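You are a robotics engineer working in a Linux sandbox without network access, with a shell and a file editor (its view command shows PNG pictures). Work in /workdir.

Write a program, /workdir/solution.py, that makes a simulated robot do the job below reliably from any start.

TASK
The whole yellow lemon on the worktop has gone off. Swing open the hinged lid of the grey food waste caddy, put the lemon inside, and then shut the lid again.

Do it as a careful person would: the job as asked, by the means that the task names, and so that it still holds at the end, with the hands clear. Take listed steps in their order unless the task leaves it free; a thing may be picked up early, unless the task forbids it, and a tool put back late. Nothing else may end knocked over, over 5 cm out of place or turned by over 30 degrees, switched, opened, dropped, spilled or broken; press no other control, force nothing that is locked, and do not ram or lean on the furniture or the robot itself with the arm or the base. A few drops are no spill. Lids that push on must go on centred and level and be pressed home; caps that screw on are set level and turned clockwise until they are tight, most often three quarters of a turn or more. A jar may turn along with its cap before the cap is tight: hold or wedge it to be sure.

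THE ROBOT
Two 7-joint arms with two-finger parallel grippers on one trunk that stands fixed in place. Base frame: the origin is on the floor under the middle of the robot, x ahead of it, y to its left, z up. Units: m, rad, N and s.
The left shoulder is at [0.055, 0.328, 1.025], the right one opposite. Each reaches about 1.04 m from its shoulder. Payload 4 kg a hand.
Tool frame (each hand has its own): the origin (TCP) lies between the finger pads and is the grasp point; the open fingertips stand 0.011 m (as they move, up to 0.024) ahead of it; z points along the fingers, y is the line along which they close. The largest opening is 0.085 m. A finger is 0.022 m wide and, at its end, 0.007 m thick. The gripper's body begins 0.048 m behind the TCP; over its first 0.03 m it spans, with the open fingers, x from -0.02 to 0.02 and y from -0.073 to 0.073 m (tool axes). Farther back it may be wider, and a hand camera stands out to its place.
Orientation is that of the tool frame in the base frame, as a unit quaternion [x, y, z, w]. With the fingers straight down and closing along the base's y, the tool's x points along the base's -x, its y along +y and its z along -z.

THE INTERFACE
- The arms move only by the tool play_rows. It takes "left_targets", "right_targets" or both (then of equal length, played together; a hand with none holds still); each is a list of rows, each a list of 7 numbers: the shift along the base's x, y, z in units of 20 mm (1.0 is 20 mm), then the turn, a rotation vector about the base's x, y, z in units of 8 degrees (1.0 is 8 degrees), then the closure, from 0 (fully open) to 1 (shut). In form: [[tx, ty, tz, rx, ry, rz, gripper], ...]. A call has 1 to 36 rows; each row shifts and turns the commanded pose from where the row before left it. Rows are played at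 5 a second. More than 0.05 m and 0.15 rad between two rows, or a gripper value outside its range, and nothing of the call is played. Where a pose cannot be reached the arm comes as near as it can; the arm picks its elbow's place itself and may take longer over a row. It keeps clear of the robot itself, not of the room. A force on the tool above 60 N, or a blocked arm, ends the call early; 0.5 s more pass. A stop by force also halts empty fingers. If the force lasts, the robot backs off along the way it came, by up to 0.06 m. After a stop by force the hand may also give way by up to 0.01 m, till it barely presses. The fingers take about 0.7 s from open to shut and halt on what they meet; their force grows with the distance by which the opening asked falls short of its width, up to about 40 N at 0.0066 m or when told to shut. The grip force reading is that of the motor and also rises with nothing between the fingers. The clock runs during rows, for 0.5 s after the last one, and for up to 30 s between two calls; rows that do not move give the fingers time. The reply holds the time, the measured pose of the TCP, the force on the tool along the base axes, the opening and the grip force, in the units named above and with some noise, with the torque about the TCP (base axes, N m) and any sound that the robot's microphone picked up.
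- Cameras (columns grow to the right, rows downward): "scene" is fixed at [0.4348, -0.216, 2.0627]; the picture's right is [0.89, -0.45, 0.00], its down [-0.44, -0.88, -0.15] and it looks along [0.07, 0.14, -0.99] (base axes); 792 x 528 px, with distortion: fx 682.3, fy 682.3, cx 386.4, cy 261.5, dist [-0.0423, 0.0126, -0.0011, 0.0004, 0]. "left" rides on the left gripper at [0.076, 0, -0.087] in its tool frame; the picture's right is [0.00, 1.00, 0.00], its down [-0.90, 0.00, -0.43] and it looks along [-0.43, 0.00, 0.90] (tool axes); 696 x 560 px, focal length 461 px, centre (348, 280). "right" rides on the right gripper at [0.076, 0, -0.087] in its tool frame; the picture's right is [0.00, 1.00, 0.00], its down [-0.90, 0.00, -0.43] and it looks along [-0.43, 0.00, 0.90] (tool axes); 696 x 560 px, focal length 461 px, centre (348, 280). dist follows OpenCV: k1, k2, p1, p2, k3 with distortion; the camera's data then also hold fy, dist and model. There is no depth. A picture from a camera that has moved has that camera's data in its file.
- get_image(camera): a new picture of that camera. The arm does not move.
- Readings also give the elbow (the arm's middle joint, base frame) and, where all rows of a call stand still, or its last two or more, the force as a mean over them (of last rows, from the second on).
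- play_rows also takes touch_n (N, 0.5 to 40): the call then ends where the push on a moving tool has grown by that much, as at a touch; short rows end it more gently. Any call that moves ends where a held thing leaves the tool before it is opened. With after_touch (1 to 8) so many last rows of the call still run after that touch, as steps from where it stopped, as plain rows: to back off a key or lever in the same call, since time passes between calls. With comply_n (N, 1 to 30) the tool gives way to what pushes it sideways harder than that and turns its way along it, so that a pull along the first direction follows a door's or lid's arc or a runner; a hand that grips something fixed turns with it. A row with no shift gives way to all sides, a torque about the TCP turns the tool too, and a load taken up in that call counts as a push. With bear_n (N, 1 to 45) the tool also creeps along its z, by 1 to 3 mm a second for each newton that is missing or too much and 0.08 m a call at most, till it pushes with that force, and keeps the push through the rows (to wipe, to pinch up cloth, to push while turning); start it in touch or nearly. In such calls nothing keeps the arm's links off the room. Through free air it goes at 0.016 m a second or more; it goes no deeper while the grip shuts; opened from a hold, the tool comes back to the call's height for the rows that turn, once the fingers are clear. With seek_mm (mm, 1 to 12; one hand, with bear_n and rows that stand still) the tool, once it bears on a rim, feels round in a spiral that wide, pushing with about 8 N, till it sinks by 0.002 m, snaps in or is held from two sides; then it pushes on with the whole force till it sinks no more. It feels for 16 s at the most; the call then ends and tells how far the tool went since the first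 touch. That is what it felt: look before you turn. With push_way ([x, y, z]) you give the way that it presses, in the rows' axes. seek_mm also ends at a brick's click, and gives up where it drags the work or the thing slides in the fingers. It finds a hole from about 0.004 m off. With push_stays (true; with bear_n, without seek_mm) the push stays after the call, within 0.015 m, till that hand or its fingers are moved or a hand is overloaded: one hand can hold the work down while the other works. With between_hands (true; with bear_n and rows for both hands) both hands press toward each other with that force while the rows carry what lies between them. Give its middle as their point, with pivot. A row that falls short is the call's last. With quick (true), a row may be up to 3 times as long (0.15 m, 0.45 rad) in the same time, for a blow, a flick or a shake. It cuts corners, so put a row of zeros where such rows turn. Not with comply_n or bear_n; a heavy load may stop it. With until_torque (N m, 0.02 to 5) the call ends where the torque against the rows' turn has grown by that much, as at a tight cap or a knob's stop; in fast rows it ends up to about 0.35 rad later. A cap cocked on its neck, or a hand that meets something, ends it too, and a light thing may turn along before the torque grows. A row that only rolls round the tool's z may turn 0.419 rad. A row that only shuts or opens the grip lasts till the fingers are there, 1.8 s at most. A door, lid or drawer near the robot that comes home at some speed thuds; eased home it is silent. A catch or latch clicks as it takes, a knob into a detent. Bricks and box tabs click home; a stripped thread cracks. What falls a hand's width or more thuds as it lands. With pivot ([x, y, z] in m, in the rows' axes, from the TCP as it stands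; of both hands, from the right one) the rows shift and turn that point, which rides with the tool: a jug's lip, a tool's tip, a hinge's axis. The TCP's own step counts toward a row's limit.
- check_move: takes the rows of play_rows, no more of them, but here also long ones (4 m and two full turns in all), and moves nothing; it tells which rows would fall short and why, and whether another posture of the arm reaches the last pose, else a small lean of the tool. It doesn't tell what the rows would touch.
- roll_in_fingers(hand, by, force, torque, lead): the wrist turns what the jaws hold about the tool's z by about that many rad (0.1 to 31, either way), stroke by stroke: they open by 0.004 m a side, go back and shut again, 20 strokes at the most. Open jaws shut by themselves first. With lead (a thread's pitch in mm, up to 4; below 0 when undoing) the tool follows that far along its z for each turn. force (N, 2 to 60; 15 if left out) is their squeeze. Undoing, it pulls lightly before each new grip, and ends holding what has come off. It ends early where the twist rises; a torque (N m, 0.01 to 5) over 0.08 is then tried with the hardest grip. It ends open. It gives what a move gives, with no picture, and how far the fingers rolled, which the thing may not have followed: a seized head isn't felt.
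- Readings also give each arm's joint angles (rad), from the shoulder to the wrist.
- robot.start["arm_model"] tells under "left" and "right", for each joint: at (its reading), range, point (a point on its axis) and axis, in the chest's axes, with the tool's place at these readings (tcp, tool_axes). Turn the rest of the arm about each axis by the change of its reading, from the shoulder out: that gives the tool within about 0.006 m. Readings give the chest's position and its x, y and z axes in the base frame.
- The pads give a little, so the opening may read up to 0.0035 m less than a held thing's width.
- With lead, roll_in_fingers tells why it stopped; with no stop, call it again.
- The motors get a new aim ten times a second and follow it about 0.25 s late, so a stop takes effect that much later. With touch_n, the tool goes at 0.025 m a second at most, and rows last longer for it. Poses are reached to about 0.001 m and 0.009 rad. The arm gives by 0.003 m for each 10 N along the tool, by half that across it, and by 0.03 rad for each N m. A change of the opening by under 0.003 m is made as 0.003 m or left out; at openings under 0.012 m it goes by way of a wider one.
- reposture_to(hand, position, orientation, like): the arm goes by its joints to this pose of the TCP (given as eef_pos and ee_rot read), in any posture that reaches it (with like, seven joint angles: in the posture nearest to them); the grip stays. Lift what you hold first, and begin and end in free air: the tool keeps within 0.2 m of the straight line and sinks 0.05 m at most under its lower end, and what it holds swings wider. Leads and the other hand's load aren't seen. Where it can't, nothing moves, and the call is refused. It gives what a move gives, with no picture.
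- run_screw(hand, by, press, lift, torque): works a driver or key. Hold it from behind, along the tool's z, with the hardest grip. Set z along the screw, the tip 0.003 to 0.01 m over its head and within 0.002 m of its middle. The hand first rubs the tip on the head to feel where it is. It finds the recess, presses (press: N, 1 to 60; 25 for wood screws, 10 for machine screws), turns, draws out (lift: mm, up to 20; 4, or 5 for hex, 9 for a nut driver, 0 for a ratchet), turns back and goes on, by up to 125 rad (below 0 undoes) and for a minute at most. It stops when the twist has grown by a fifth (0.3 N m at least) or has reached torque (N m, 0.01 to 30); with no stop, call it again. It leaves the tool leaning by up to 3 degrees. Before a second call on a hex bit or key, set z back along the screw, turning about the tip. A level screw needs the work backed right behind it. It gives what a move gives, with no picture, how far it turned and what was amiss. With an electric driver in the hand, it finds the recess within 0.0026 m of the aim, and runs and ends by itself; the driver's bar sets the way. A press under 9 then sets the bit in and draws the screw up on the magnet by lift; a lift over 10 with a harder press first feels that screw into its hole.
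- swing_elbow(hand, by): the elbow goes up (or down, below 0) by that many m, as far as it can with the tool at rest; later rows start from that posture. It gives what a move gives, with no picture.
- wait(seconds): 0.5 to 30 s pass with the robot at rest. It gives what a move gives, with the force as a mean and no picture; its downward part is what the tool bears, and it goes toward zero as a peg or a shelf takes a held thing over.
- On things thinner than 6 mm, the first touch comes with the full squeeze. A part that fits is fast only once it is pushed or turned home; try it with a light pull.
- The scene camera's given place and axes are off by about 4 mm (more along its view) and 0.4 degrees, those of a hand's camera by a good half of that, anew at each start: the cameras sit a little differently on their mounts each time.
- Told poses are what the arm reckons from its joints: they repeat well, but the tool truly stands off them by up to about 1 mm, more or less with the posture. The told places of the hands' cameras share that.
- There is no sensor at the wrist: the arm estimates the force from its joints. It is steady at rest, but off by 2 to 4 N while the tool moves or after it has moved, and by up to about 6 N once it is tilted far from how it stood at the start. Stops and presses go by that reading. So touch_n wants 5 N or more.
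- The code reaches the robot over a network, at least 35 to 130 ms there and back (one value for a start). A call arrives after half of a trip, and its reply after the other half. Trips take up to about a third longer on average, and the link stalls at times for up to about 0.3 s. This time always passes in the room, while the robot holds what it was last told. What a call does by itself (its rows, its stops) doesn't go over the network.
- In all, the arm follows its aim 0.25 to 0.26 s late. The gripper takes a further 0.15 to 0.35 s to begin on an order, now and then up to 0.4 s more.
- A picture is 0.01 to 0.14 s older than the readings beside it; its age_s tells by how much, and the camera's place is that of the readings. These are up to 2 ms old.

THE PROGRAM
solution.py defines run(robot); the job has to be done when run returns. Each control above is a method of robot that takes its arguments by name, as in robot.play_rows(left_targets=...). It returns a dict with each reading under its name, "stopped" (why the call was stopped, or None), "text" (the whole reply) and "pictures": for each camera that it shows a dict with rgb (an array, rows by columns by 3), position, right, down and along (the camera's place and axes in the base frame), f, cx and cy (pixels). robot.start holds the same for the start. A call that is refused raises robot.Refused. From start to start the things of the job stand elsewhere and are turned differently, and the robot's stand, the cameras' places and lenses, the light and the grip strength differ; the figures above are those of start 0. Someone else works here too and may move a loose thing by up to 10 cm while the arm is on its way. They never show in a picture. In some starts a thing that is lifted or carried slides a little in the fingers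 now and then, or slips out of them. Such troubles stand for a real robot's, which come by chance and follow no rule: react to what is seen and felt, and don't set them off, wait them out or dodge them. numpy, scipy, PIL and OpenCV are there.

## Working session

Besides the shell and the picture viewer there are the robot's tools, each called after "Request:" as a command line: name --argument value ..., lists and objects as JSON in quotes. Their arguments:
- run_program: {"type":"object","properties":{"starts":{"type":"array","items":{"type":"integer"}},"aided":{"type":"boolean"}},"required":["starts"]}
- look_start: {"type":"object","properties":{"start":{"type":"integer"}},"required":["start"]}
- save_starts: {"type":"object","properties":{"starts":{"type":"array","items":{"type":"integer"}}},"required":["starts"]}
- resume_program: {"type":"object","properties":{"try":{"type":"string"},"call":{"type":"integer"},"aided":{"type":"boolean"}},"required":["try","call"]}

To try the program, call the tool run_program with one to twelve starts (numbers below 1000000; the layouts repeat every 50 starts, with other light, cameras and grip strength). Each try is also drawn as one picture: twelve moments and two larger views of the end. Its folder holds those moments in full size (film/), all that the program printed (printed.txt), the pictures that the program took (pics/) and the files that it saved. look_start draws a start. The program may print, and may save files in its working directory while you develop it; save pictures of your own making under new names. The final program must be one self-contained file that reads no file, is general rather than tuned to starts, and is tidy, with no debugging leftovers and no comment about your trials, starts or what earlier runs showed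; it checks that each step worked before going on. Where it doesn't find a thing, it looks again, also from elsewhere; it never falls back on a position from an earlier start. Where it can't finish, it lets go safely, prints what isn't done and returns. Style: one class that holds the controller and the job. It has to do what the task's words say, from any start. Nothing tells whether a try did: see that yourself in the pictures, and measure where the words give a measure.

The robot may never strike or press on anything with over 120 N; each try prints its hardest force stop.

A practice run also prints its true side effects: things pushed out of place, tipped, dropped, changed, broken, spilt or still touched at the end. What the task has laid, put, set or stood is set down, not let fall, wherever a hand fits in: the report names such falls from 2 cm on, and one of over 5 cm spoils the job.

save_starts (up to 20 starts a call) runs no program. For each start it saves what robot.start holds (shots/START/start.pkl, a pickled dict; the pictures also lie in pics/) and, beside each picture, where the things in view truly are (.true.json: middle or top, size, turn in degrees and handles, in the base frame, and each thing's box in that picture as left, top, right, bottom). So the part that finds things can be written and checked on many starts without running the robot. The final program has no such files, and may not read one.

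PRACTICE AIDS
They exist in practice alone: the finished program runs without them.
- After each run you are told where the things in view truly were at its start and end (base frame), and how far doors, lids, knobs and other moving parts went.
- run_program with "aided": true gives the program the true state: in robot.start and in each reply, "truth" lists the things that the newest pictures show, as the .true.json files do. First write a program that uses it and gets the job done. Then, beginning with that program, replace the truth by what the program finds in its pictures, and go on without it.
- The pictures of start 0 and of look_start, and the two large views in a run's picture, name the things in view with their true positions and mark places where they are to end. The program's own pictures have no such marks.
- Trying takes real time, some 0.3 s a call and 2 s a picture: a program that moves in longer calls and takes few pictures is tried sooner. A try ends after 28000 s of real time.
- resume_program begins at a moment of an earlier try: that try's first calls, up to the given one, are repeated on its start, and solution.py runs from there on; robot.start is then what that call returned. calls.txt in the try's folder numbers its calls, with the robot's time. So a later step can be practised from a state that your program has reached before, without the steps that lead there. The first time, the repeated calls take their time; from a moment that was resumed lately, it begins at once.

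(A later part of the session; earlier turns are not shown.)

View /workdir/dev/z.png

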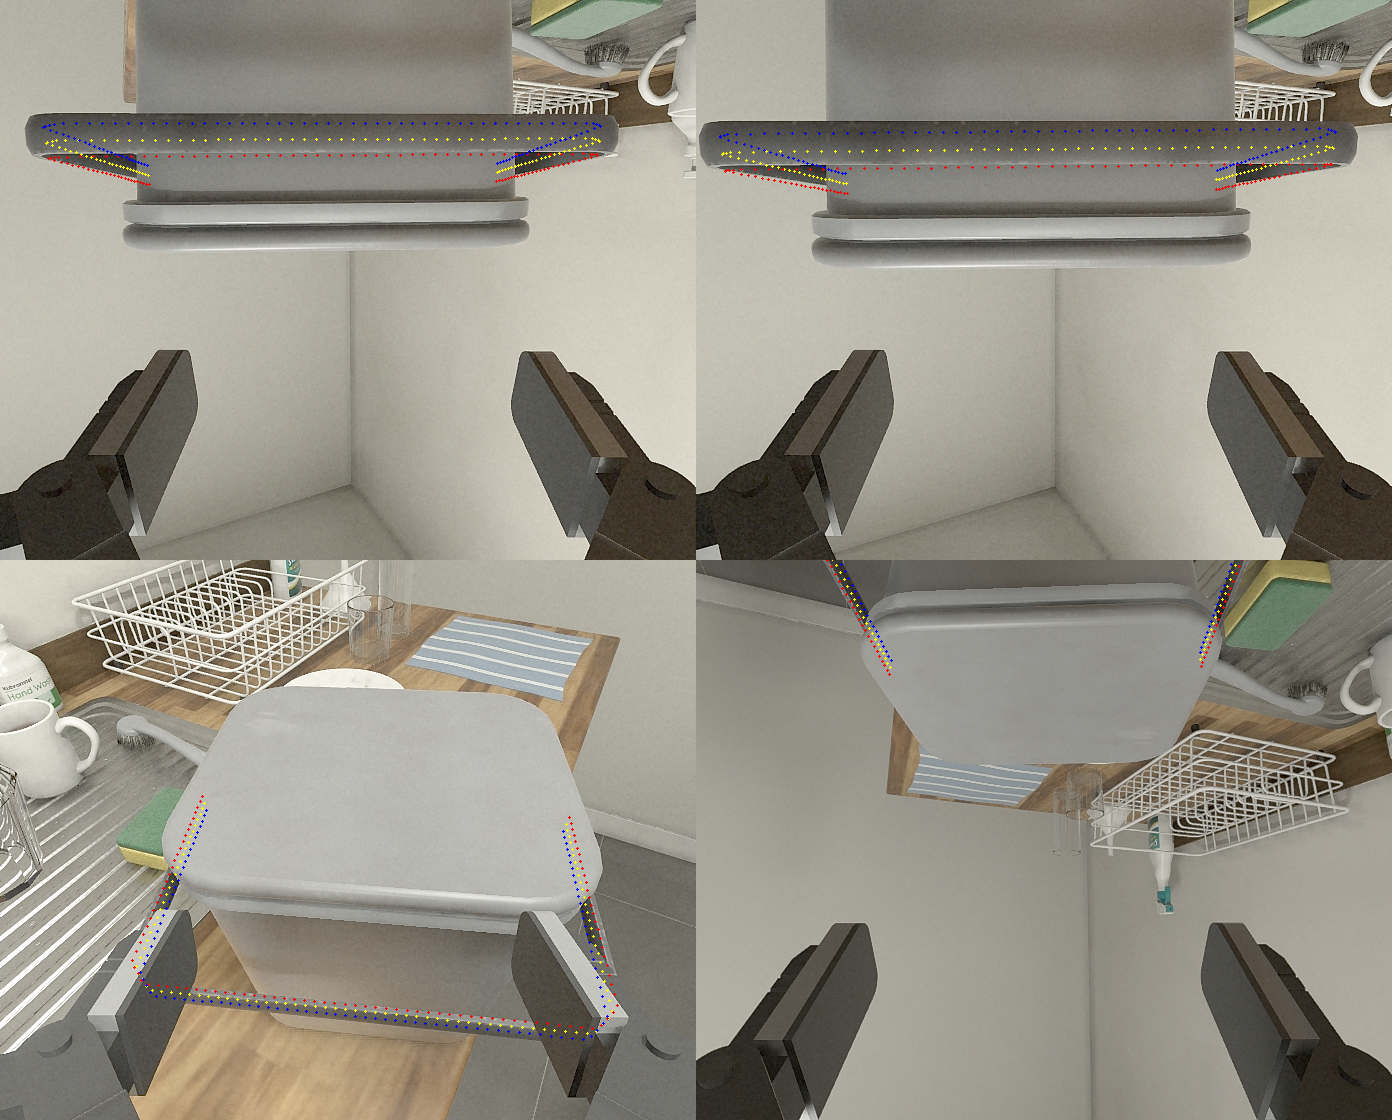

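```bash
cd /workdir && wc -l dev/main.py && diff dev/main.py solution.py && sed -n 1,420p dev/main.py
```

```text
1122 dev/main.py
"""Swing the food waste caddy's lid open by its tab, set the lemon down inside and shut the lid."""
import cv2
import numpy as np
from scipy.spatial.transform import Rotation, Slerp

UP = np.array([0.0, 0.0, 1.0])
RANDOM = np.random.default_rng(0)
WORKTOP = 0.9
CLEAR_DEPTH = 0.39  # behind this much of the worktop stand the tap and the washing-up

SIDE = {"left": 1, "right": -1}
UPPER_ARM, FOREARM, HAND = 0.4208, 0.3145, 0.3096
RAISE = np.array([0, -0.3, -0.35, 0, 0, 0])  # lifts a resting hand well above the open lid
FULL_OPENING = 0.0853
CAMERA_PLACE = np.array([0.076, 0.0, -0.087])
CAMERA_AXES = {"right": (0, 1, 0), "down": (-0.902, 0, -0.4317), "along": (-0.4317, 0, 0.902)}

# The caddy's frame: origin under its middle, x toward the tab, z up. The lid's frame starts at the hinge.
HINGE = np.array([-0.095, 0.0, 0.189])
TAB = np.array([0.1955, 0.0, 0.004])
TAB_SECTION = np.array([(190, 0, 6.5), (196, 0, 6.5), (197.5, 0, 5), (197.5, 0, 3), (196, 0, 1.8), (190, 0, 1.8)]) / 1000
TAB_WIDTH = 0.07
RIM, RIM_RADIUS = np.array([(0.187, 0, 0.005), (0.187, 0, 0.007)]), 0.005  # the lid's rounded edge beside the tab
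OPEN = np.radians(108)
ARC = np.linspace(0, OPEN, 13)
CADDY_FLOOR = 0.004
QUARTER_TURN = np.array([0, 0, 0, np.pi / 2, 0, 0])
LEMON_RADIUS, LEMON_REACH = 0.029, 0.04
NO_BALLS = np.zeros((0, 4))
RELAY_COST = 3.0  # of passing the lemon from one arm to the other, in the planner's measure
HOPELESS_COST = 25.0  # a grasp that costs more is out of reach or would hit something

# Pinches of the tab's two ends: where across the pad they lie, the hand's roll, and the hand's range
# of lean toward the hinge, on the way and with the lid shut (degrees, 0 is square to the lid).
PINCHES = [(-0.0085, 0, (-135, 42.5), (-110, 42.5)), (0.0085, 0, (-200, -45), (-92, -45))]
PINCHES += [(-0.009, roll, (-50, 42.5), (-3, 42.5)) for roll in (-14, -7, 7, 14)]


# ---------------------------------------------------------------- geometry

def unit(v):
    return v / np.linalg.norm(v, axis=-1, keepdims=True)


def turn(axis, angle):
    """Rotation matrices about a coordinate axis."""
    c, s = np.cos(angle), np.sin(angle)
    i, j = (axis + 1) % 3, (axis + 2) % 3
    R = np.zeros(np.shape(angle) + (3, 3))
    R[..., axis, axis] = 1
    R[..., i, i], R[..., i, j], R[..., j, i], R[..., j, j] = c, -s, s, c
    return R


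def frames(poses):
    """Positions and rotations for rows of x, y, z, yaw and two tilts."""
    return poses[..., :3], turn(0, poses[..., 4]) @ turn(1, poses[..., 5]) @ turn(2, poses[..., 3])


def placed(points, origin, axes):
    return origin[..., None, :] + points @ np.swapaxes(axes, -1, -2)


def between(first, last, share):
    """The pose a share of the way from one pose to another."""
    twist = Rotation.from_matrix(last[1] @ first[1].T).as_rotvec()
    return first[0] + share * (last[0] - first[0]), Rotation.from_rotvec(share * twist).as_matrix() @ first[1]


def beyond(a, b):
    """Signed distance from the region where both a and b are negative."""
    return np.hypot(np.maximum(a, 0), np.maximum(b, 0)) + np.minimum(np.maximum(a, b), 0)


def outside(x, y, half_x, half_y, radius):
    """Signed distance from a rounded rectangle."""
    return beyond(np.abs(x) - half_x + radius, np.abs(y) - half_y + radius) - radius


def caddy_gap(points, lid, with_bail=True):
    """Signed distance from the caddy's wall, lid and folded carrying handle."""
    x, y, z = np.moveaxis(points, -1, 0)
    side = outside(x, y, 0.088, 0.101, 0.033) + 0.07 * np.clip(0.188 - z, 0, 0.188)
    gap = beyond(np.abs(side - 0.003) - 0.0035, z - 0.188)
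    if with_bail:
        gap = np.minimum(gap, beyond(np.maximum(outside(x + 0.064, y, 0.068, 0.117, 0.01), -side), np.abs(z - 0.156) - 0.009))
    x, z = x - HINGE[0], z - HINGE[2]
    x, z = x * np.cos(lid) + z * np.sin(lid), z * np.cos(lid) - x * np.sin(lid)
    return np.minimum(gap, beyond(outside(x - 0.096, y, 0.091, 0.104, 0.035), np.abs(z - 0.006) - 0.001) - 0.005)


def minimise(cost, start, spread, rounds=12, count=160):
    """Cross-entropy search; cost takes one candidate per row."""
    mean = best = np.array(start, float)
    cover = np.diag(np.square(spread))
    for _ in range(rounds):
        tries = np.vstack([best, mean, RANDOM.multivariate_normal(mean, cover, count)])
        costs = cost(tries)
        elite = tries[np.argsort(costs)[:count // 8]]
        cover = 0.3 * cover + 0.7 * (elite - mean).T @ (elite - mean) / len(elite)
        mean, best = elite.mean(0), elite[0]
    return best, costs.min()


def penalty(slack):
    """Cost of margins that are comfortable from 1 on and broken below 0."""
    return (np.maximum(1 - slack, 0) ** 2 + 20 * np.maximum(-slack, 0)).sum(-1)


# ---------------------------------------------------------------- arm and hand

def shoulder(hand):
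    return np.array([0.06, 0.33 * SIDE[hand], 1.025])


def joints_for(hand, p, R):
    """The six angles that give a tool pose with the elbow at its highest."""
    wrist = p - HAND * R[..., 2] - shoulder(hand)
    span = np.linalg.norm(wrist, axis=-1)
    swing = np.arctan2(wrist[..., 1], wrist[..., 0])
    bend = np.arccos(np.clip((span ** 2 - UPPER_ARM ** 2 - FOREARM ** 2) / (2 * UPPER_ARM * FOREARM), -1, 1))
    lean = np.arccos(wrist[..., 2] / span) - np.arctan2(FOREARM * np.sin(bend), UPPER_ARM + FOREARM * np.cos(bend))
    M = turn(1, -lean - bend) @ turn(2, -swing) @ R * [-1, -1, 1]
    return np.stack([swing, lean, bend, np.arctan2(M[..., 1, 2], M[..., 0, 2]),
                     np.arccos(np.clip(M[..., 2, 2], -1, 1)), np.arctan2(M[..., 2, 1], -M[..., 2, 0])], -1)


def elbow_at(hand, q):
    return shoulder(hand) + UPPER_ARM * (turn(2, q[..., 0]) @ turn(1, q[..., 1]))[..., 2]


def pose_for(hand, q):
    fore = turn(2, q[..., 0]) @ turn(1, q[..., 1] + q[..., 2])
    R = fore @ turn(2, q[..., 3]) @ turn(1, q[..., 4]) @ turn(2, q[..., 5]) * [-1, -1, 1]
    return elbow_at(hand, q) + FOREARM * fore[..., 2] + HAND * R[..., 2], R


def rest_joints(hand, swing=1.35):
    return np.array([swing * SIDE[hand], 0.0, 1.45, 0.0, 1.55, 0.0])


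def pad_tip(width):
    """How far the fingertips stand ahead of the TCP at an opening."""
    return np.sqrt(0.0575 ** 2 - (width / 2 - 0.0057) ** 2) - 0.033


def pinch_depth(roll):
    """How far the middle of a pinched tab lies behind the fingertips."""
    return 0.004 + TAB_WIDTH / 2 * abs(np.sin(roll)) if roll else 0.0025


def seat(pinch, lean):
    """How far out from its place on the tab a pinch stands when the pads touch the lid's rim."""
    across, roll, _ = pinch
    gaps = np.arange(-0.002, 0.008, 0.0002)
    rim = placed((RIM[:, None] - TAB - np.outer(gaps, [1, 0, 0])).reshape(-1, 3), np.zeros(3), turn(1, lean))
    reach = pinch_depth(roll) + TAB_WIDTH / 2 * abs(np.sin(roll))
    clear = beyond(np.abs(rim[..., 0] + across) - 0.011, -rim[..., 2] - reach) > RIM_RADIUS
    return gaps[clear.reshape(np.shape(lean) + (2, -1)).all(-2).argmax(-1)]


def hand_balls(width, with_fingertips=True):
    """The hand as rows of x, y, z and radius in the tool frame."""
    y, tip = width / 2, pad_tip(width)
    half = [(0, 0.046 + 0.4 * y, -0.038, 0.013), (0, 0.059, -0.062, 0.015), (0, 0.055, -0.084, 0.015),
            (0, 0.036, -0.056, 0.02), (0, 0.022, -0.08, 0.028), (0.06, 0.028, -0.154, 0.025)]
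    if with_fingertips:
        half += [(0, y + 0.012, tip - 0.03, 0.011)] + [(x, y + 0.004, tip - 0.005, 0.007) for x in (-0.006, 0.006)]
    middle = [(0, 0, z, 0.041) for z in np.arange(-0.115, -0.28, -0.025)]
    middle += [(-0.042, 0, -0.1, 0.025), (0.082, 0, -0.098, 0.026), (0.06, 0, -0.154, 0.025)]
    return np.vstack([half, np.array(half) * [1, -1, 1, 1], middle])


# ---------------------------------------------------------------- pictures

def project(view, points):
    local = (points - view["position"]) @ np.column_stack([view["right"], view["down"], view["along"]])
    x, y = np.moveaxis(local[..., :2] / np.maximum(local[..., 2:], 0.01), -1, 0)
    if view.get("dist") is not None:
        k1, k2, p1, p2, k3 = view["dist"]
        r = np.minimum(x * x + y * y, 2.0)
        gain = 1 + r * (k1 + r * (k2 + r * k3))
        x, y = x * gain + 2 * p1 * x * y + p2 * (r + 2 * x * x), y * gain + p1 * (r + 2 * y * y) + 2 * p2 * x * y
    return np.stack([view["cx"] + view["f"] * x, view["cy"] + view.get("fy", view["f"]) * y], -1)


def sight(view, pixels):
    """Unit rays through pixels."""
    matrix = np.array([[view["f"], 0, view["cx"]], [0, view.get("fy", view["f"]), view["cy"]], [0, 0, 1.0]])
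    lens = np.zeros(5) if view.get("dist") is None else np.array(view["dist"], float)
    flat = cv2.undistortPoints(pixels.reshape(-1, 1, 2).astype(float), matrix, lens)[:, 0]
    return unit(flat[:, :1] * view["right"] + flat[:, 1:] * view["down"] + view["along"])


def in_view(view, points):
    pixels = project(view, points)
    return ((pixels > 3) & (pixels < np.array(view["rgb"].shape[1::-1]) - 4)).all(-1)


def sample(image, pixels):
    flat = pixels.reshape(-1, pixels.shape[-2], 2).astype(np.float32)
    return cv2.remap(image, flat, None, cv2.INTER_LINEAR).reshape(*pixels.shape[:-1], -1)


def gradients(view, blur):
    known = view.setdefault("gradients", {})
    if blur not in known:
        image = cv2.GaussianBlur(np.sqrt(view["rgb"].astype(np.float32) / 255), (0, 0), blur)
        known[blur] = [cv2.Sobel(image, cv2.CV_32F, 1 - k, k) * blur / 8 for k in (0, 1)]
    return known[blur]


def support(view, blur, points, tangents, origin, axes):
    """From 0 to 1 for each outline point: how clearly the picture shows an edge along its tangent."""
    pixels = project(view, placed(points, origin, axes))
    way = project(view, placed(points + 0.001 * tangents, origin, axes)) - pixels
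    way /= np.linalg.norm(way, axis=-1, keepdims=True) + 1e-9
    gx, gy = (sample(slope, pixels) for slope in gradients(view, blur))
    across = np.linalg.norm(gx * way[..., 1:] - gy * way[..., :1], axis=-1)
    along = np.linalg.norm(gx * way[..., :1] + gy * way[..., 1:], axis=-1)
    edge = np.maximum(across - along, 0)
    return edge / (edge + 0.03)


def polyline(corners, count):
    """Evenly spaced points and their tangents."""
    corners = np.asarray(corners, float)
    run = np.r_[0, np.cumsum(np.linalg.norm(np.diff(corners, axis=0), axis=1))]
    marks = (np.arange(count) + 0.5) / count * run[-1]
    points = np.column_stack([np.interp(marks, run, column) for column in corners.T])
    return points, unit(np.diff(corners, axis=0))[np.searchsorted(run, marks) - 1]


def ring(half_x, half_y, radius, height, count):
    """A level rounded rectangle, anticlockwise."""
    angles = np.linspace(0, np.pi / 2, 12) + np.pi / 2 * np.arange(4)[:, None]
    x = np.array([[1], [-1], [-1], [1]]) * (half_x - radius) + radius * np.cos(angles)
    y = np.array([[1], [1], [-1], [-1]]) * (half_y - radius) + radius * np.sin(angles)
    corners = np.column_stack([x.ravel(), y.ravel(), np.full(x.size, height)])
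    return polyline(np.vstack([corners, corners[0]]), count)


def contour(points, tangents, radius, eye, side=None):
    """The silhouette of a tube round a line; by default the outer one of an anticlockwise line."""
    side = np.sign((eye - points)[:, 2:]) if side is None else side
    return points + radius * side * unit(np.cross(tangents, eye - points)), tangents


def pad_edges(width):
    """The edges of both finger pads that the hand's camera sees, in the tool frame."""
    lines = [((0.0108, y, -0.024), (0.0108, y, 0.005)) for y in (0.0016, 0.0067)]
    lines += [((-0.0108, 0, -0.024), (-0.0108, 0, 0.005)), ((-0.007, 0, 0.0109), (0.007, 0, 0.0109)),
              ((0.0108, 0.002, -0.0263), (0.0108, 0.006, -0.0263)), ((0.0096, 0.001, 0.0097), (0.0096, 0.006, 0.0097)),
              ((-0.009, 0, -0.0263), (0.009, 0, -0.0263))]
    parts = [polyline((np.array(line) + [0, width / 2, 0]) * [1, side, 1], 7) for line in lines for side in (1, -1)]
    return [np.vstack(column) for column in zip(*parts)]


def tab_edges(eye):
    """The outline of the tab as an eye sees it, all in the lid's frame."""
    rays = unit((TAB_SECTION - eye) * [1, 0, 1])
    bearings = np.cross(rays, rays.mean(0))[:, 1]
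    a, b, half = TAB_SECTION[bearings.argmin()], TAB_SECTION[bearings.argmax()], np.array([0, TAB_WIDTH / 2, 0])
    return [polyline([a - half, a + half], 10), polyline([b - half, b + half], 10),
            polyline([a - half, b - half], 4), polyline([a + half, b + half], 4)]


def wall_edges(eye):
    """The silhouettes of the caddy's tapered wall as an eye sees them; from straight above there are none."""
    (top, way), (foot, _) = ring(0.09, 0.103, 0.038, 0.175, 240), ring(0.0765, 0.0895, 0.029, 0.01, 240)
    facing = np.flatnonzero((np.cross(way, top - foot) * (eye - top)).sum(1) > 0)
    leftward = facing[np.argsort(np.cross(top[facing], eye)[:, 2])]
    return [polyline([top[k], foot[k]], 16) for k in np.r_[leftward[:1], leftward[-1:]]]


def unblocked(lines, eye, lid, start, graze):
    """The points and tangents of outlines whose rays to the eye, from a distance on, no more than graze the caddy."""
    points, tangents = (np.vstack(column) for column in zip(np.zeros((2, 0, 3)), *lines))
    rays = points[:, None] + np.arange(start, 0.3, 0.002)[:, None] * unit(eye - points)[:, None]
    seen = caddy_gap(rays, lid, with_bail=False).min(1) > -graze
    return points[seen], tangents[seen]


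def caddy_edges(eye, lid):
    """The caddy's outline points and tangents that an eye sees, all in the caddy's frame."""
    swing = turn(1, -lid)
    lid_eye = (eye - HINGE) @ swing
    points, tangents = ring(0.0905, 0.1035, 0.0345, 0.006, 80)
    free = (points[:, 0] < 0) | (np.abs(points[:, 1]) > 0.037)
    slab = contour(points[free] + [0.096, 0, 0], tangents[free], 0.0055, lid_eye)
    points, tangents = ring(0.092, 0.105, 0.035, 0.012 if lid_eye[2] > 0.006 else 0.0, 48)
    face = points + [0.096, 0, 0], tangents
    parts = [(p @ swing.T + HINGE, t @ swing.T) for p, t in [slab, face] + tab_edges(lid_eye)]
    bail = np.array([(0, 0.115, 0.164), (-0.116, 0.115, 0.152), (-0.127, 0.104, 0.152)])
    bail = polyline(np.vstack([bail, bail[::-1] * [1, -1, 1]]), 20)
    parts += [contour(*bail, 0.003, eye, side) for side in (1, -1)]
    parts.append(contour(*ring(0.092, 0.105, 0.037, 0.184, 40), 0.0038, eye))
    if lid:
        parts += [ring(0.094, 0.107, 0.04, 0.188, 40), ring(0.087, 0.1, 0.033, 0.188, 40), ring(0.072, 0.086, 0.029, 0.007, 24)]
    return [np.vstack(column) for column in zip(unblocked(parts, eye, lid, 0.008, 0.0015), unblocked(wall_edges(eye), eye, lid, 0.05, 0.004))]


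def visible_edges(view, pose, lid):
    origin, axes = frames(pose)
    points, tangents = caddy_edges((view["position"] - origin) @ axes, lid)
    keep = in_view(view, placed(points, origin, axes)) & ~hidden(view, placed(points, origin, axes))
    return points[keep], tangents[keep]


def fit_caddy(views, pose, lid, spread, blurs):
    """Move the caddy's model onto the pictures' edges; gives the score and the pose."""
    spread = np.array([spread, spread, 0.001, spread * 8, 0.003, 0.003])
    for blur in blurs:
        edges = [visible_edges(view, pose, lid) for view in views]
        if min(len(points) for points, _ in edges) < 20:
            return 0.0, pose

        def cost(poses):
            unlevel = (((poses[:, [2, 4, 5]] - [WORKTOP, 0, 0]) / [0.001, 0.004, 0.004]) ** 2).sum(1)
            seen = [support(view, blur, *edge, *frames(poses)) for view, edge in zip(views, edges)]
            return 0.003 * unlevel - np.hstack(seen).mean(1)

        pose, value = minimise(cost, pose, spread, 8, 96)
        spread = spread / 2
    return -value, pose


def evidence(view, pose, lid):
    """How much more of the caddy's outline the picture shows than chance would; fair between open and shut."""
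    edges = visible_edges(view, pose, lid)
    return (support(view, 1.2, *edges, *frames(pose)) - 0.25).sum() if len(edges[0]) else 0.0


def anchoring(view, pose, lid):
    """From 0 to 1: how well the picture's edges pin the caddy to its place, in the worst level direction."""
    (points, tangents), (origin, axes) = visible_edges(view, pose, lid), frames(pose)
    if not len(points):
        return 0.0
    normals = unit(np.cross(tangents, points - (view["position"] - origin) @ axes))
    weights = (normals @ turn(2, np.arange(4) * np.pi / 4)[..., 0].T) ** 2
    # A direction that hardly any edge crosses gets the benefit of the doubt.
    return ((support(view, 1.2, points, tangents, origin, axes) @ weights + 1) / (weights.sum(0) + 2.5)).min()


def hidden(view, points):
    """Which points the robot's own hand, or what it holds, covers."""
    balls = view.get("covers", NO_BALLS)
    rays, centres = unit(points - view["position"]), balls[:, :3] - view["position"]
    ahead = rays @ centres.T
    return ((ahead > 0) & ((centres ** 2).sum(1) - ahead ** 2 < balls[:, 3] ** 2)).any(1)


def pose_grid(xs, ys, yaws):
    x, y, yaw = np.meshgrid(xs, ys, yaws)
    return np.column_stack([x.ravel(), y.ravel(), np.full(x.size, WORKTOP), yaw.ravel(), np.zeros((x.size, 2))])


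def peaks(poses, scores, apart):
    """The four best poses that lie so far apart."""
    found = []
    for _ in range(4):
        found.append(poses[scores.argmax()])
        scores = np.where(np.linalg.norm(poses[:, :2] - found[-1][:2], axis=1) < apart, -np.inf, scores)
    return found


def search_caddy(view):
    """Rough poses, up to quarter turns, of plain rounded rectangles at the height of the caddy's top."""
    poses = pose_grid(np.arange(0.2, 1, 0.0125), np.arange(-0.85, 0.7, 0.0125), np.arange(0, np.pi, np.pi / 18))
    poses = poses[in_view(view, poses[:, :3] + 0.19 * UP)]
    busy = np.sqrt(sum((slope ** 2).sum(-1) for slope in gradients(view, 1.5)))
    busy = cv2.GaussianBlur(busy / (busy + 0.03), (0, 0), 3)
    points, tangents = ring(0.096, 0.109, 0.04, 0.192, 32)
    inner = np.vstack([points * [k, k, 1] for k in (0.75, 0.4)])[::2]
    scores = np.concatenate([support(view, 3, points, tangents, *frames(some)).mean(1)
                             - sample(busy, project(view, placed(inner, *frames(some)))).mean((1, 2))
                             for some in np.array_split(poses, len(poses) // 10000 + 1)])
    return peaks(poses, scores, 0.04)


def search_near(view, pose, lid, span):
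    """Rough poses of the caddy within a span of a known one."""
    edges, steps = visible_edges(view, pose, lid), np.linspace(-span, span, 25)
    if len(edges[0]) < 20:
        return []
    poses = pose_grid(pose[0] + steps, pose[1] + steps, pose[3] + 3 * steps[::2])
    return peaks(poses, support(view, 3, *edges, *frames(poses)).mean(1), span / 7)


def caddy_guesses(view, near):
    """Rough poses and lid angles of the caddy: near a pose if one is given, else anywhere in the picture."""
    if near is not None:
        return [(rough, lid) for lid in (0.0, OPEN) for rough in search_near(view, near, lid, 0.13)]
    return [(rough + quarter * QUARTER_TURN, lid) for rough in search_caddy(view) for quarter in range(4) for lid in (0.0, OPEN)]


def yellow_blobs(view, height):
    """Centre, heading and size of each lemon-yellow patch, taken to lie at a height; the yellowest first."""
    r, g, b = np.moveaxis(cv2.GaussianBlur(view["rgb"].astype(np.float32), (0, 0), 1), -1, 0)
    yellow = (g - b - np.abs(r - g)) / (np.maximum(r, g) + 15)
    mask = cv2.morphologyEx((yellow > 0.25).astype(np.uint8), cv2.MORPH_OPEN, np.ones((3, 3)))
    count, labels, stats, _ = cv2.connectedComponentsWithStats(mask)
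    found = []
    for label in 1 + np.flatnonzero(stats[1:count, cv2.CC_STAT_AREA] > 60):
        patch = labels == label
        strength = np.percentile(yellow[patch], 75)
        core = patch & (yellow > 0.5 * strength)
        rays = sight(view, cv2.convexHull(cv2.findNonZero(core.astype(np.uint8))))
        middle = unit(rays.mean(0))
        plane = np.linalg.svd(middle[None])[2][1:]
        m = cv2.moments((1000 * rays @ plane.T / (rays @ middle)[:, None]).astype(np.float32))
        if m["m00"] <= 0 or middle[2] > -0.2 or strength < 0.36:
            continue
        middle = unit(middle + np.array([m["m10"], m["m01"]]) / m["m00"] / 1000 @ plane)
        depth = (height - view["position"][2]) / middle[2]
        spread, ways = np.linalg.eigh(np.array([[m["mu20"], m["mu11"]], [m["mu11"], m["mu02"]]]) / m["m00"])
        axis = ways[:, 1] @ plane
        axis -= middle * axis[2] / middle[2]
        found.append((strength, view["position"] + depth * middle, np.arctan2(axis[1], axis[0]), 0.004 * np.sqrt(spread) * depth))
    return [blob[1:] for blob in sorted(found, key=lambda blob: -blob[0])]
```

```bash
cd /workdir && sed -n 420,800p dev/main.py
```

```text
    return [blob[1:] for blob in sorted(found, key=lambda blob: -blob[0])]


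def worktop_edge(view, origin):
    """The worktop's inward direction and its front edge's offset along it: where the wood begins."""
    x, y = np.meshgrid(*[np.arange(-0.6, 0.6, 0.008)] * 2)
    offsets = np.stack([x, y, 0 * x], -1)
    grey = np.median(sample(view["rgb"], project(view, origin + ring(0.05, 0.05, 0.02, 0.2, 40)[0])), 0)
    colour = cv2.blur(sample(view["rgb"], project(view, origin + offsets)) / np.maximum(grey, 1), (2, 2))
    seen = in_view(view, origin + offsets)
    wood, offsets = (colour[..., 2] < 0.72 * colour[..., 0])[seen], offsets[seen]
    ways = turn(2, np.radians(np.arange(-70, 71, 2)))[..., 0]
    steps = []
    for inward in ways:
        bins = np.round(offsets @ inward / 0.01).astype(int) + 100
        share = np.bincount(bins, wood, 200) / (np.bincount(bins, minlength=200) + 5)
        steps.append([share[k:k + 8].sum() - share[k - 8:k].sum() for k in range(70, 100)])
    way, k = np.unravel_index(np.argmax(steps), np.shape(steps))
    return ways[way], origin @ ways[way] + (k - 30.5) * 0.01


class CaddyJob:
    """The controller of both arms and the steps of the job. A step that can't be done raises RuntimeError."""

    def __init__(self, robot):
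        self.robot = robot
        self.state = dict(robot.start)
        self.aim = {hand: self.pose(hand) for hand in SIDE}
        self.opening = dict.fromkeys(SIDE, FULL_OPENING)
        self.load = dict.fromkeys(SIDE, NO_BALLS)
        self.mounts = {hand: self.calibrate(hand) for hand in SIDE}
        self.caddy = None
        self.lid = 0.0
        self.inward, self.front = None, None
        self.picked_at = None
        self.dragged = 0.0

    # ------------------------------------------------------------ moving

    def pose(self, hand):
        return np.array(self.state[hand + "_eef_pos"]), Rotation.from_quat(self.state[hand + "_ee_rot"]).as_matrix()

    def width(self, hand):
        return self.state[hand + "_gripper_width"]

    def note(self, hand, reply):
        """Take in a reply; tells whether the hand stands where it was sent."""
        self.state.update(reply)
        (p, R), (aim_p, aim_R) = self.pose(hand), self.aim[hand]
        arrived = (not reply["stopped"] and not any("out of reach" in key for key in reply)
                   and np.linalg.norm(p - aim_p) < 0.01 and Rotation.from_matrix(R @ aim_R.T).magnitude() < 0.08)
        if not arrived:
            self.aim[hand] = p, R
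        return arrived

    def rows(self, hand, p, R, step):
        """Even rows from the present aim through the poses, and the pose after each row."""
        p = np.vstack([self.aim[hand][0], p])
        R = Rotation.from_matrix(np.vstack([self.aim[hand][1][None], np.reshape(R, (-1, 3, 3))]))
        lengths = np.maximum(np.linalg.norm(np.diff(p, axis=0), axis=1), (R[1:] * R[:-1].inv()).magnitude() / 4)
        run = np.r_[0, np.cumsum(lengths / step + 1e-9)]
        marks = np.linspace(0, run[-1], int(np.ceil(run[-1])) + 1)
        p, R = np.column_stack([np.interp(marks, run, column) for column in p.T]), Slerp(run, R)(marks)
        rows = np.column_stack([np.diff(p, axis=0) / 0.02, (R[1:] * R[:-1].inv()).as_rotvec() / np.radians(8),
                                np.full(len(p) - 1, 1 - self.opening[hand] / FULL_OPENING)])
        return rows, p[1:], R[1:].as_matrix()

    def follow(self, hand, p, R, step=0.025, **options):
        """Move through the poses by so much a row; tells whether the last one was reached."""
        rows, p, R = self.rows(hand, p, R, step)
        for part in np.array_split(np.arange(len(rows)), (len(rows) + 35) // 36):
            self.aim[hand] = p[part[-1]], R[part[-1]]
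            if not self.note(hand, self.robot.play_rows(**{hand + "_targets": rows[part].tolist()}, **options)):
                return False
        return True

    def grip(self, hand, opening):
        self.opening[hand] = opening
        row = [0.0] * 6 + [1 - opening / FULL_OPENING]
        self.note(hand, self.robot.play_rows(**{hand + "_targets": [row] * 3}))

    def raise_elbow(self, hand):
        """Bring the arm back to the posture that the plans assume."""
        lack = elbow_at(hand, joints_for(hand, *self.aim[hand]))[2] - self.state[hand + "_elbow"][2]
        if lack > 0.015:
            try:
                self.note(hand, self.robot.swing_elbow(hand=hand, by=float(lack)))
            except self.robot.Refused:
                pass

    def take_posture(self, hand, q):
        """Go by the joints to these angles; tells whether it got there."""
        p, R = self.aim[hand] = pose_for(hand, q)
        like = np.insert(q, 2, 0) * np.array([-SIDE[hand], 1, SIDE[hand], 1, SIDE[hand], 1, SIDE[hand]])
        try:
            return self.note(hand, self.robot.reposture_to(hand=hand, position=p.tolist(), like=like.tolist(),
                                                           orientation=Rotation.from_matrix(R).as_quat().tolist()))
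        except self.robot.Refused:
            self.aim[hand] = self.pose(hand)
            return False

    def unfold(self, hand, height, q):
        """From any posture, by way of a height, to these joint angles; tells whether it got there."""
        p, R = self.aim[hand]
        self.follow(hand, p + max(height - p[2], 0.01) * UP, R)
        return self.take_posture(hand, q)

    def sweep(self, hand, p, R):
        """Go round the caddy to a pose and raise the elbow there; tells whether it got there."""
        first = joints_for(hand, *self.aim[hand])
        first[5] += 2 * np.pi * round((SIDE[hand] * self.state[hand + "_joint angles"][6] - first[5]) / (2 * np.pi))
        cost, *poses = self.plan_route(hand, first, (p, R), self.load[hand])
        arrived = np.isfinite(cost) and self.follow(hand, *poses)
        if not self.state["stopped"]:
            self.raise_elbow(hand)
        return arrived

    def travel(self, hand, p, R):
        """Go to a pose through free air, with the other arm at rest; tells whether it got there."""
        for other in set(SIDE) - {hand}:
            self.rest(other)
        for _ in range(3):
            if self.sweep(hand, p, R):
                return True
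            if self.state["stopped"]:
                break
        return False

    def parking(self, hand):
        """The rest posture: beside the trunk, out of the scene camera's way and swung back clear of the lid's whole arc."""
        for swing in (1.35, 1.6, 1.85, 2.1):
            q = rest_joints(hand, swing)
            p, R = pose_for(hand, q)
            if self.caddy is None or all(self.slack(hand, p, R, self.balls(hand), lid, 0.1)[0] >= 1 for lid in ARC[::3]):
                break
        return q

    def stands_at(self, hand, q):
        return (np.linalg.norm(self.pose(hand)[0] - pose_for(hand, q)[0]) < 0.05
                and np.linalg.norm(self.state[hand + "_elbow"] - elbow_at(hand, q)) < 0.035)

    def rest(self, hand):
        q = self.parking(hand)
        if not self.stands_at(hand, q) and self.caddy is not None:
            self.sweep(hand, *pose_for(hand, q))
        if not self.stands_at(hand, q) and self.unfold(hand, WORKTOP + 0.47, q + RAISE):
            self.take_posture(hand, q)

    # ------------------------------------------------------------ seeing

    def calibrate(self, hand):
        """Where the hand's camera truly sits in the tool frame, from the finger pads in its picture."""
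        view = dict(self.robot.start["pictures"][hand], position=np.zeros(3), **CAMERA_AXES)
        points, tangents = pad_edges(self.width(hand))
        spread = np.array([0.002] * 3 + [0.004] * 3)
        error = np.zeros(6)
        for blur in (4, 2, 1):
            def cost(errors):
                seen = support(view, blur, points - CAMERA_PLACE, tangents, *frames(errors))
                return 0.002 * ((errors / spread) ** 2).sum(1) - seen.mean(1)

            error, _ = minimise(cost, error, spread * blur / 4)
        shift, R = frames(error)
        return CAMERA_PLACE - shift @ R, {name: np.array(axis) @ R for name, axis in CAMERA_AXES.items()}

    def look(self, camera):
        reply = self.robot.get_image(camera=camera)
        self.state.update(reply)
        view = dict(reply["pictures"][camera])
        if camera in SIDE:
            (p, R), (place, axes) = self.pose(camera), self.mounts[camera]
            self.aim[camera] = p, R
            view.update({name: R @ axis for name, axis in axes.items()}, position=p + R @ place)
            balls = self.balls(camera)
            balls = balls[balls[:, 2] > -0.07]
            view["covers"] = np.column_stack([placed(balls[:, :3], p, R), balls[:, 3] + 0.002])
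        return view

    def pan(self, hand):
        """Pictures from a hand that is raised at its rest and swung high over the worktop."""
        q, views = self.parking(hand), []
        if self.take_posture(hand, q + RAISE):
            for swing in (0.5, -0.1, -0.7):
                if self.take_posture(hand, rest_joints(hand, swing) + RAISE):
                    views.append(self.look(hand))
            self.take_posture(hand, q + RAISE)
        self.take_posture(hand, q)
        return views

    def lookouts(self):
        """Sets of pictures to seek things in: twice the scene's, with both arms out of the way, then the hands'."""
        for hand in SIDE:
            self.rest(hand)
        for _ in range(2):
            yield [self.look("scene")]
        yield [view for hand in SIDE for view in self.pan(hand)]

    def find_caddy(self):
        """Find the caddy, first of all near where it last was, and tell its lid's state."""
        near = self.caddy
        for views in self.lookouts():
            fits = [(view, fit_caddy([view], rough, lid, 0.008, (3, 1.5, 0.8))[1], lid)
                    for view in views for rough, lid in caddy_guesses(view, near)]
            best = max(fits, key=lambda fit: evidence(*fit), default=None)
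            if best and evidence(*best) > 30:
                view, self.caddy, self.lid = best
                if self.inward is None:
                    self.inward, self.front = worktop_edge(view, self.caddy[:3])
                return
            near = None
        raise RuntimeError("the caddy can't be found")

    def survey(self, view):
        """Refine the caddy's pose from close by; gives how far it was off, or infinity if it isn't seen."""
        fits = [fit_caddy([view], rough, self.lid, 0.002, (2.5, 1.2)) for rough in search_near(view, self.caddy, self.lid, 0.036)]
        score, pose = max(fits, key=lambda fit: fit[0], default=(0.0, None))
        if score < 0.36:
            return np.inf
        if not self.lid:
            # The shut caddy looks much the same from behind.
            _, about = fit_caddy([view], pose + 2 * QUARTER_TURN, 0.0, 0.003, (2.5, 1.2))
            if evidence(view, about, 0.0) > evidence(view, pose, 0.0) + 4:
                pose = about
        off = np.linalg.norm((pose - self.caddy)[:4] * [1, 1, 1, 0.1])
        self.caddy = pose
        return off

    def confirm(self, views):
        """Fit the caddy to all these pictures at once; tells whether the last one still shows it there."""
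        _, self.caddy = fit_caddy(views, self.caddy, self.lid, 0.0015, (2.5, 1.2))
        return anchoring(views[-1], fit_caddy(views[-1:], self.caddy, self.lid, 0.0005, (1.2,))[1], self.lid) > 0.2

    def spot_lemon(self, view, expected=None):
        """The lemon's centre and heading if the picture shows all of it outside the caddy."""
        for centre, heading, (short, long) in yellow_blobs(view, WORKTOP + LEMON_RADIUS):
            if 0.049 < short < 0.068 and long < 0.095 and not self.in_caddy(centre):
                # Seen end-on the lemon looks round and shows no heading.
                return centre, expected[1] if expected and long < 1.2 * short else heading
        return None

    def in_caddy(self, point):
        origin, axes = frames(self.caddy)
        return outside(*((point - origin) @ axes)[:2], 0.078, 0.091, 0.03) < 0

    def sees_lemon_inside(self, view):
        blobs = yellow_blobs(view, self.caddy[2] + CADDY_FLOOR + LEMON_RADIUS)
        return any(self.in_caddy(centre) and size[0] > 0.012 for centre, _, size in blobs)

    def find_lemon(self):
        """The lemon's centre and heading on the worktop, or None if it lies in the caddy."""
        for views in self.lookouts():
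            for view in views:
                lemon = self.spot_lemon(view)
                if lemon or self.sees_lemon_inside(view):
                    return lemon
        raise RuntimeError("the lemon can't be found")

    # ------------------------------------------------------------ planning

    def balls(self, hand):
        return np.vstack([hand_balls(self.width(hand)), self.load[hand]])

    def slack(self, hand, p, R, balls, lid, room):
        """Margins of tool poses: to the room, and to the arm's reach and joint ranges."""
        q = joints_for(hand, p, R)
        wrist, elbow = p - HAND * R[..., 2], elbow_at(hand, q)
        forearm = wrist[..., None, :] + np.linspace(0, 1, 8)[:, None] * (elbow - wrist)[..., None, :]
        upper_arm = shoulder(hand) + np.linspace(0.5, 0.875, 4)[:, None] * (elbow - shoulder(hand))[..., None, :]
        points = np.concatenate([placed(balls[:, :3], p, R), forearm, upper_arm], -2)
        origin, axes = frames(self.caddy)
        gap = np.minimum(caddy_gap((points - origin) @ axes, np.asarray(lid)[..., None]), points[..., 2] - WORKTOP)
        gap = np.minimum(gap, self.front + CLEAR_DEPTH - points @ self.inward)
        gap = (gap - np.r_[balls[:, 3], np.full(12, 0.052)]) / np.r_[np.full(len(balls), room), np.full(12, max(room, 0.03))]
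        span = wrist - shoulder(hand)
        # With the elbow swung to the best side, the wrist has to bend only this much.
        least_bend = (np.arccos((unit(span) * R[..., 2]).sum(-1).clip(-1, 1))
                      - np.arccos((unit(span) * unit(wrist - elbow)).sum(-1).clip(-1, 1)))
        return np.stack([gap.min(-1), (0.732 - np.linalg.norm(span, axis=-1)) / 0.04, (2.5 - q[..., 2]) / 0.3,
                         (2.8 - np.abs(q[..., 3])) / 0.8, (q[..., 4] - 0.15) / 0.35, (2.45 - q[..., 4]) / 0.6,
                         (2.0 - least_bend) / 0.25, (2.95 - np.abs(q[..., 5])) / 0.7], -1)

    def ease(self, hand, p, R):
        """A comfortable pose in free air near the given one."""
        balls, spread = self.balls(hand), np.array([0.02] * 3 + [0.15] * 3)

        def poses(changes):
            shift, twist = frames(changes)
            return p + shift, twist @ R

        def cost(changes):
            return penalty(self.slack(hand, *poses(changes), balls, self.lid, 0.04)) + 0.15 * ((changes / spread) ** 2).sum(1)

        return poses(minimise(cost, np.zeros(6), spread, 8)[0])

    def viewpoint(self, hand, p, R):
        """A pose near the given one from which the camera looks down on the caddy's top and lid, past the fingers."""
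        balls, spread = self.balls(hand), np.array([0.06] * 3 + [0.15] * 3)
        corners = ring(0.096, 0.109, 0.04, 0.0, 8)[0] + [0.096, 0, 0]
        corners = placed(np.vstack([corners, corners @ turn(1, self.lid)]) + HINGE, *frames(self.caddy))

        def poses(changes):
            shift, twist = frames(changes)
            return p + shift, twist @ R

        def cost(changes):
            places, turns = poses(changes)
            local = ((corners - places[:, None]) @ turns - CAMERA_PLACE) @ np.transpose(list(CAMERA_AXES.values()))
            x, y = np.moveaxis(local[..., :2] / local[..., 2:].clip(min=0.01), -1, 0)
            cut = (np.abs(x) - 0.66).clip(min=0) + (np.abs(y + 0.18) - 0.36).clip(min=0)
            low = (0.65 - unit(places + turns @ CAMERA_PLACE - corners[:8].mean(0))[:, 2]).clip(min=0)
            return (penalty(self.slack(hand, places, turns, balls, self.lid, 0.07)) + 8 * cut.mean(1) + 8 * low ** 2
                    + 0.02 * ((changes / spread) ** 2).sum(1))

        return poses(minimise(cost, np.zeros(6), 2 * spread, 20)[0])

    def plan_route(self, hand, first, goal, load):
        """The cost and poses of a short sweep from joint angles round the caddy to a pose; infinite if it would touch."""
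        last, balls = joints_for(hand, *goal), np.vstack([hand_balls(0.08), load])

        def route(bends, count):
            t = np.linspace(0, 1, count)[:, None]
            bow = np.sin(np.pi * t) * bends[..., None, :6] + np.sin(2 * np.pi * t) * bends[..., None, 6:]
            return pose_for(hand, first + t * (last - first) + bow)

        def cost(bends):
            p, R = route(bends, 31)
            slack = self.slack(hand, p, R, balls, self.lid, 0.05)
            # Half a stride is taken off each gap, so that the thin lid can't hide between two poses.
            gap = slack[..., 0] - np.linalg.norm(np.gradient(p, axis=1), axis=-1) / 2 / 0.05
            slack[..., 0] = 1 + 2 * (gap - 1).clip(max=0) + 2 * gap.clip(max=0)
            costs = penalty(slack)
            if len(load):
                # A load stays low and over the middle of the free strip, where a slip does least harm.
                costs += np.minimum(((p @ self.inward - self.front - 0.13) / 0.12) ** 4, 6) + 2 * (p[..., 2] - WORKTOP)
            return costs.mean(1) + 0.3 * (bends[:, :6] ** 2 + 4 * bends[:, 6:] ** 2).sum(1)

        spread = min(1.0, np.abs(last - first).max() + 0.05) * np.repeat([0.3, 0.1], 6)
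        for scatter in (0, 1.5, 2.5):
            seeds = scatter * spread * RANDOM.normal(size=(300 if scatter else 1, 12))
            bends, value = minimise(cost, seeds[cost(seeds).argmin()], spread, 14, 96)
            p, R = route(bends, 100)
            gaps = 0.05 * self.slack(hand, p, R, balls, self.lid, 0.05)[:, 0]
            if gaps.min() > min(0.015, gaps[0], max(gaps[-1], 0)) - 0.003:
                p[-1], R[-1] = goal
                return value, p[1:], R[1:]
        return np.inf, None, None

    def tab_pose(self, pinch, lean, lid, gap=0.0):
        """Tool poses that hold the tab, or stand off it by a gap, at lid angles and leans."""
        across, roll, flip = pinch
        origin, axes = frames(self.caddy)
        lid_axes = axes @ turn(1, -lid)
        R = lid_axes @ turn(1, -lean) @ turn(0, np.pi + roll)
        contact = np.array([across, 0, pad_tip(TAB_WIDTH * np.cos(roll)) - pinch_depth(roll)])
        tab = origin + axes @ HINGE + lid_axes @ TAB + np.asarray(gap)[..., None] * lid_axes[..., 0]
        return tab - R @ contact, R * [flip, flip, 1]

    def stand_off(self, pinch, lean, lid, distance):
        """Tool poses just outside the lid's rim and a distance short of the tab."""
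        # Leaning a little more keeps the gap from costing any reach.
        p, R = self.tab_pose(pinch, lean + 0.07 * np.maximum(lean, 0), lid, seat(pinch, lean) + 0.008)
        return p - distance * R[..., 2], R

    def plan_swings(self):
        """Ways to swing the lid, the best first: cost, hand, pinch and the lean at each angle of the arc."""
        balls, plans = hand_balls(0.075, with_fingertips=False), []
        for hand in SIDE:
            for across, roll, (low, high), (shut_low, shut_high) in PINCHES:
                for flip in (1, -1):
                    pinch = across, np.radians(roll), flip
                    degrees = np.arange(low, high + 1, 2.5)
                    leans = np.radians(degrees)
                    gaps = seat(pinch, leans).clip(min=0)
                    p, R = self.tab_pose(pinch, leans, ARC[:, None], gaps)
                    costs = penalty(self.slack(hand, p, R, balls, ARC[:, None], 0.01)) + (gaps / 0.003) ** 2
                    costs[0, (degrees < shut_low) | (degrees > shut_high)] = np.inf
                    # A camera that hangs right over the shut lid sees too little of the caddy.
                    costs[0] += 1.5 * (flip < 0) * (degrees > -25)
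                    # The poses by which the fingers come and go must be in reach too.
                    for end, distance in ((0, 0.0), (0, 0.03), (-1, 0.0), (-1, 0.03)):
                        reach = self.slack(hand, *self.stand_off(pinch, leans, ARC[end], distance), balls, ARC[end], 0.01)[:, 1]
```

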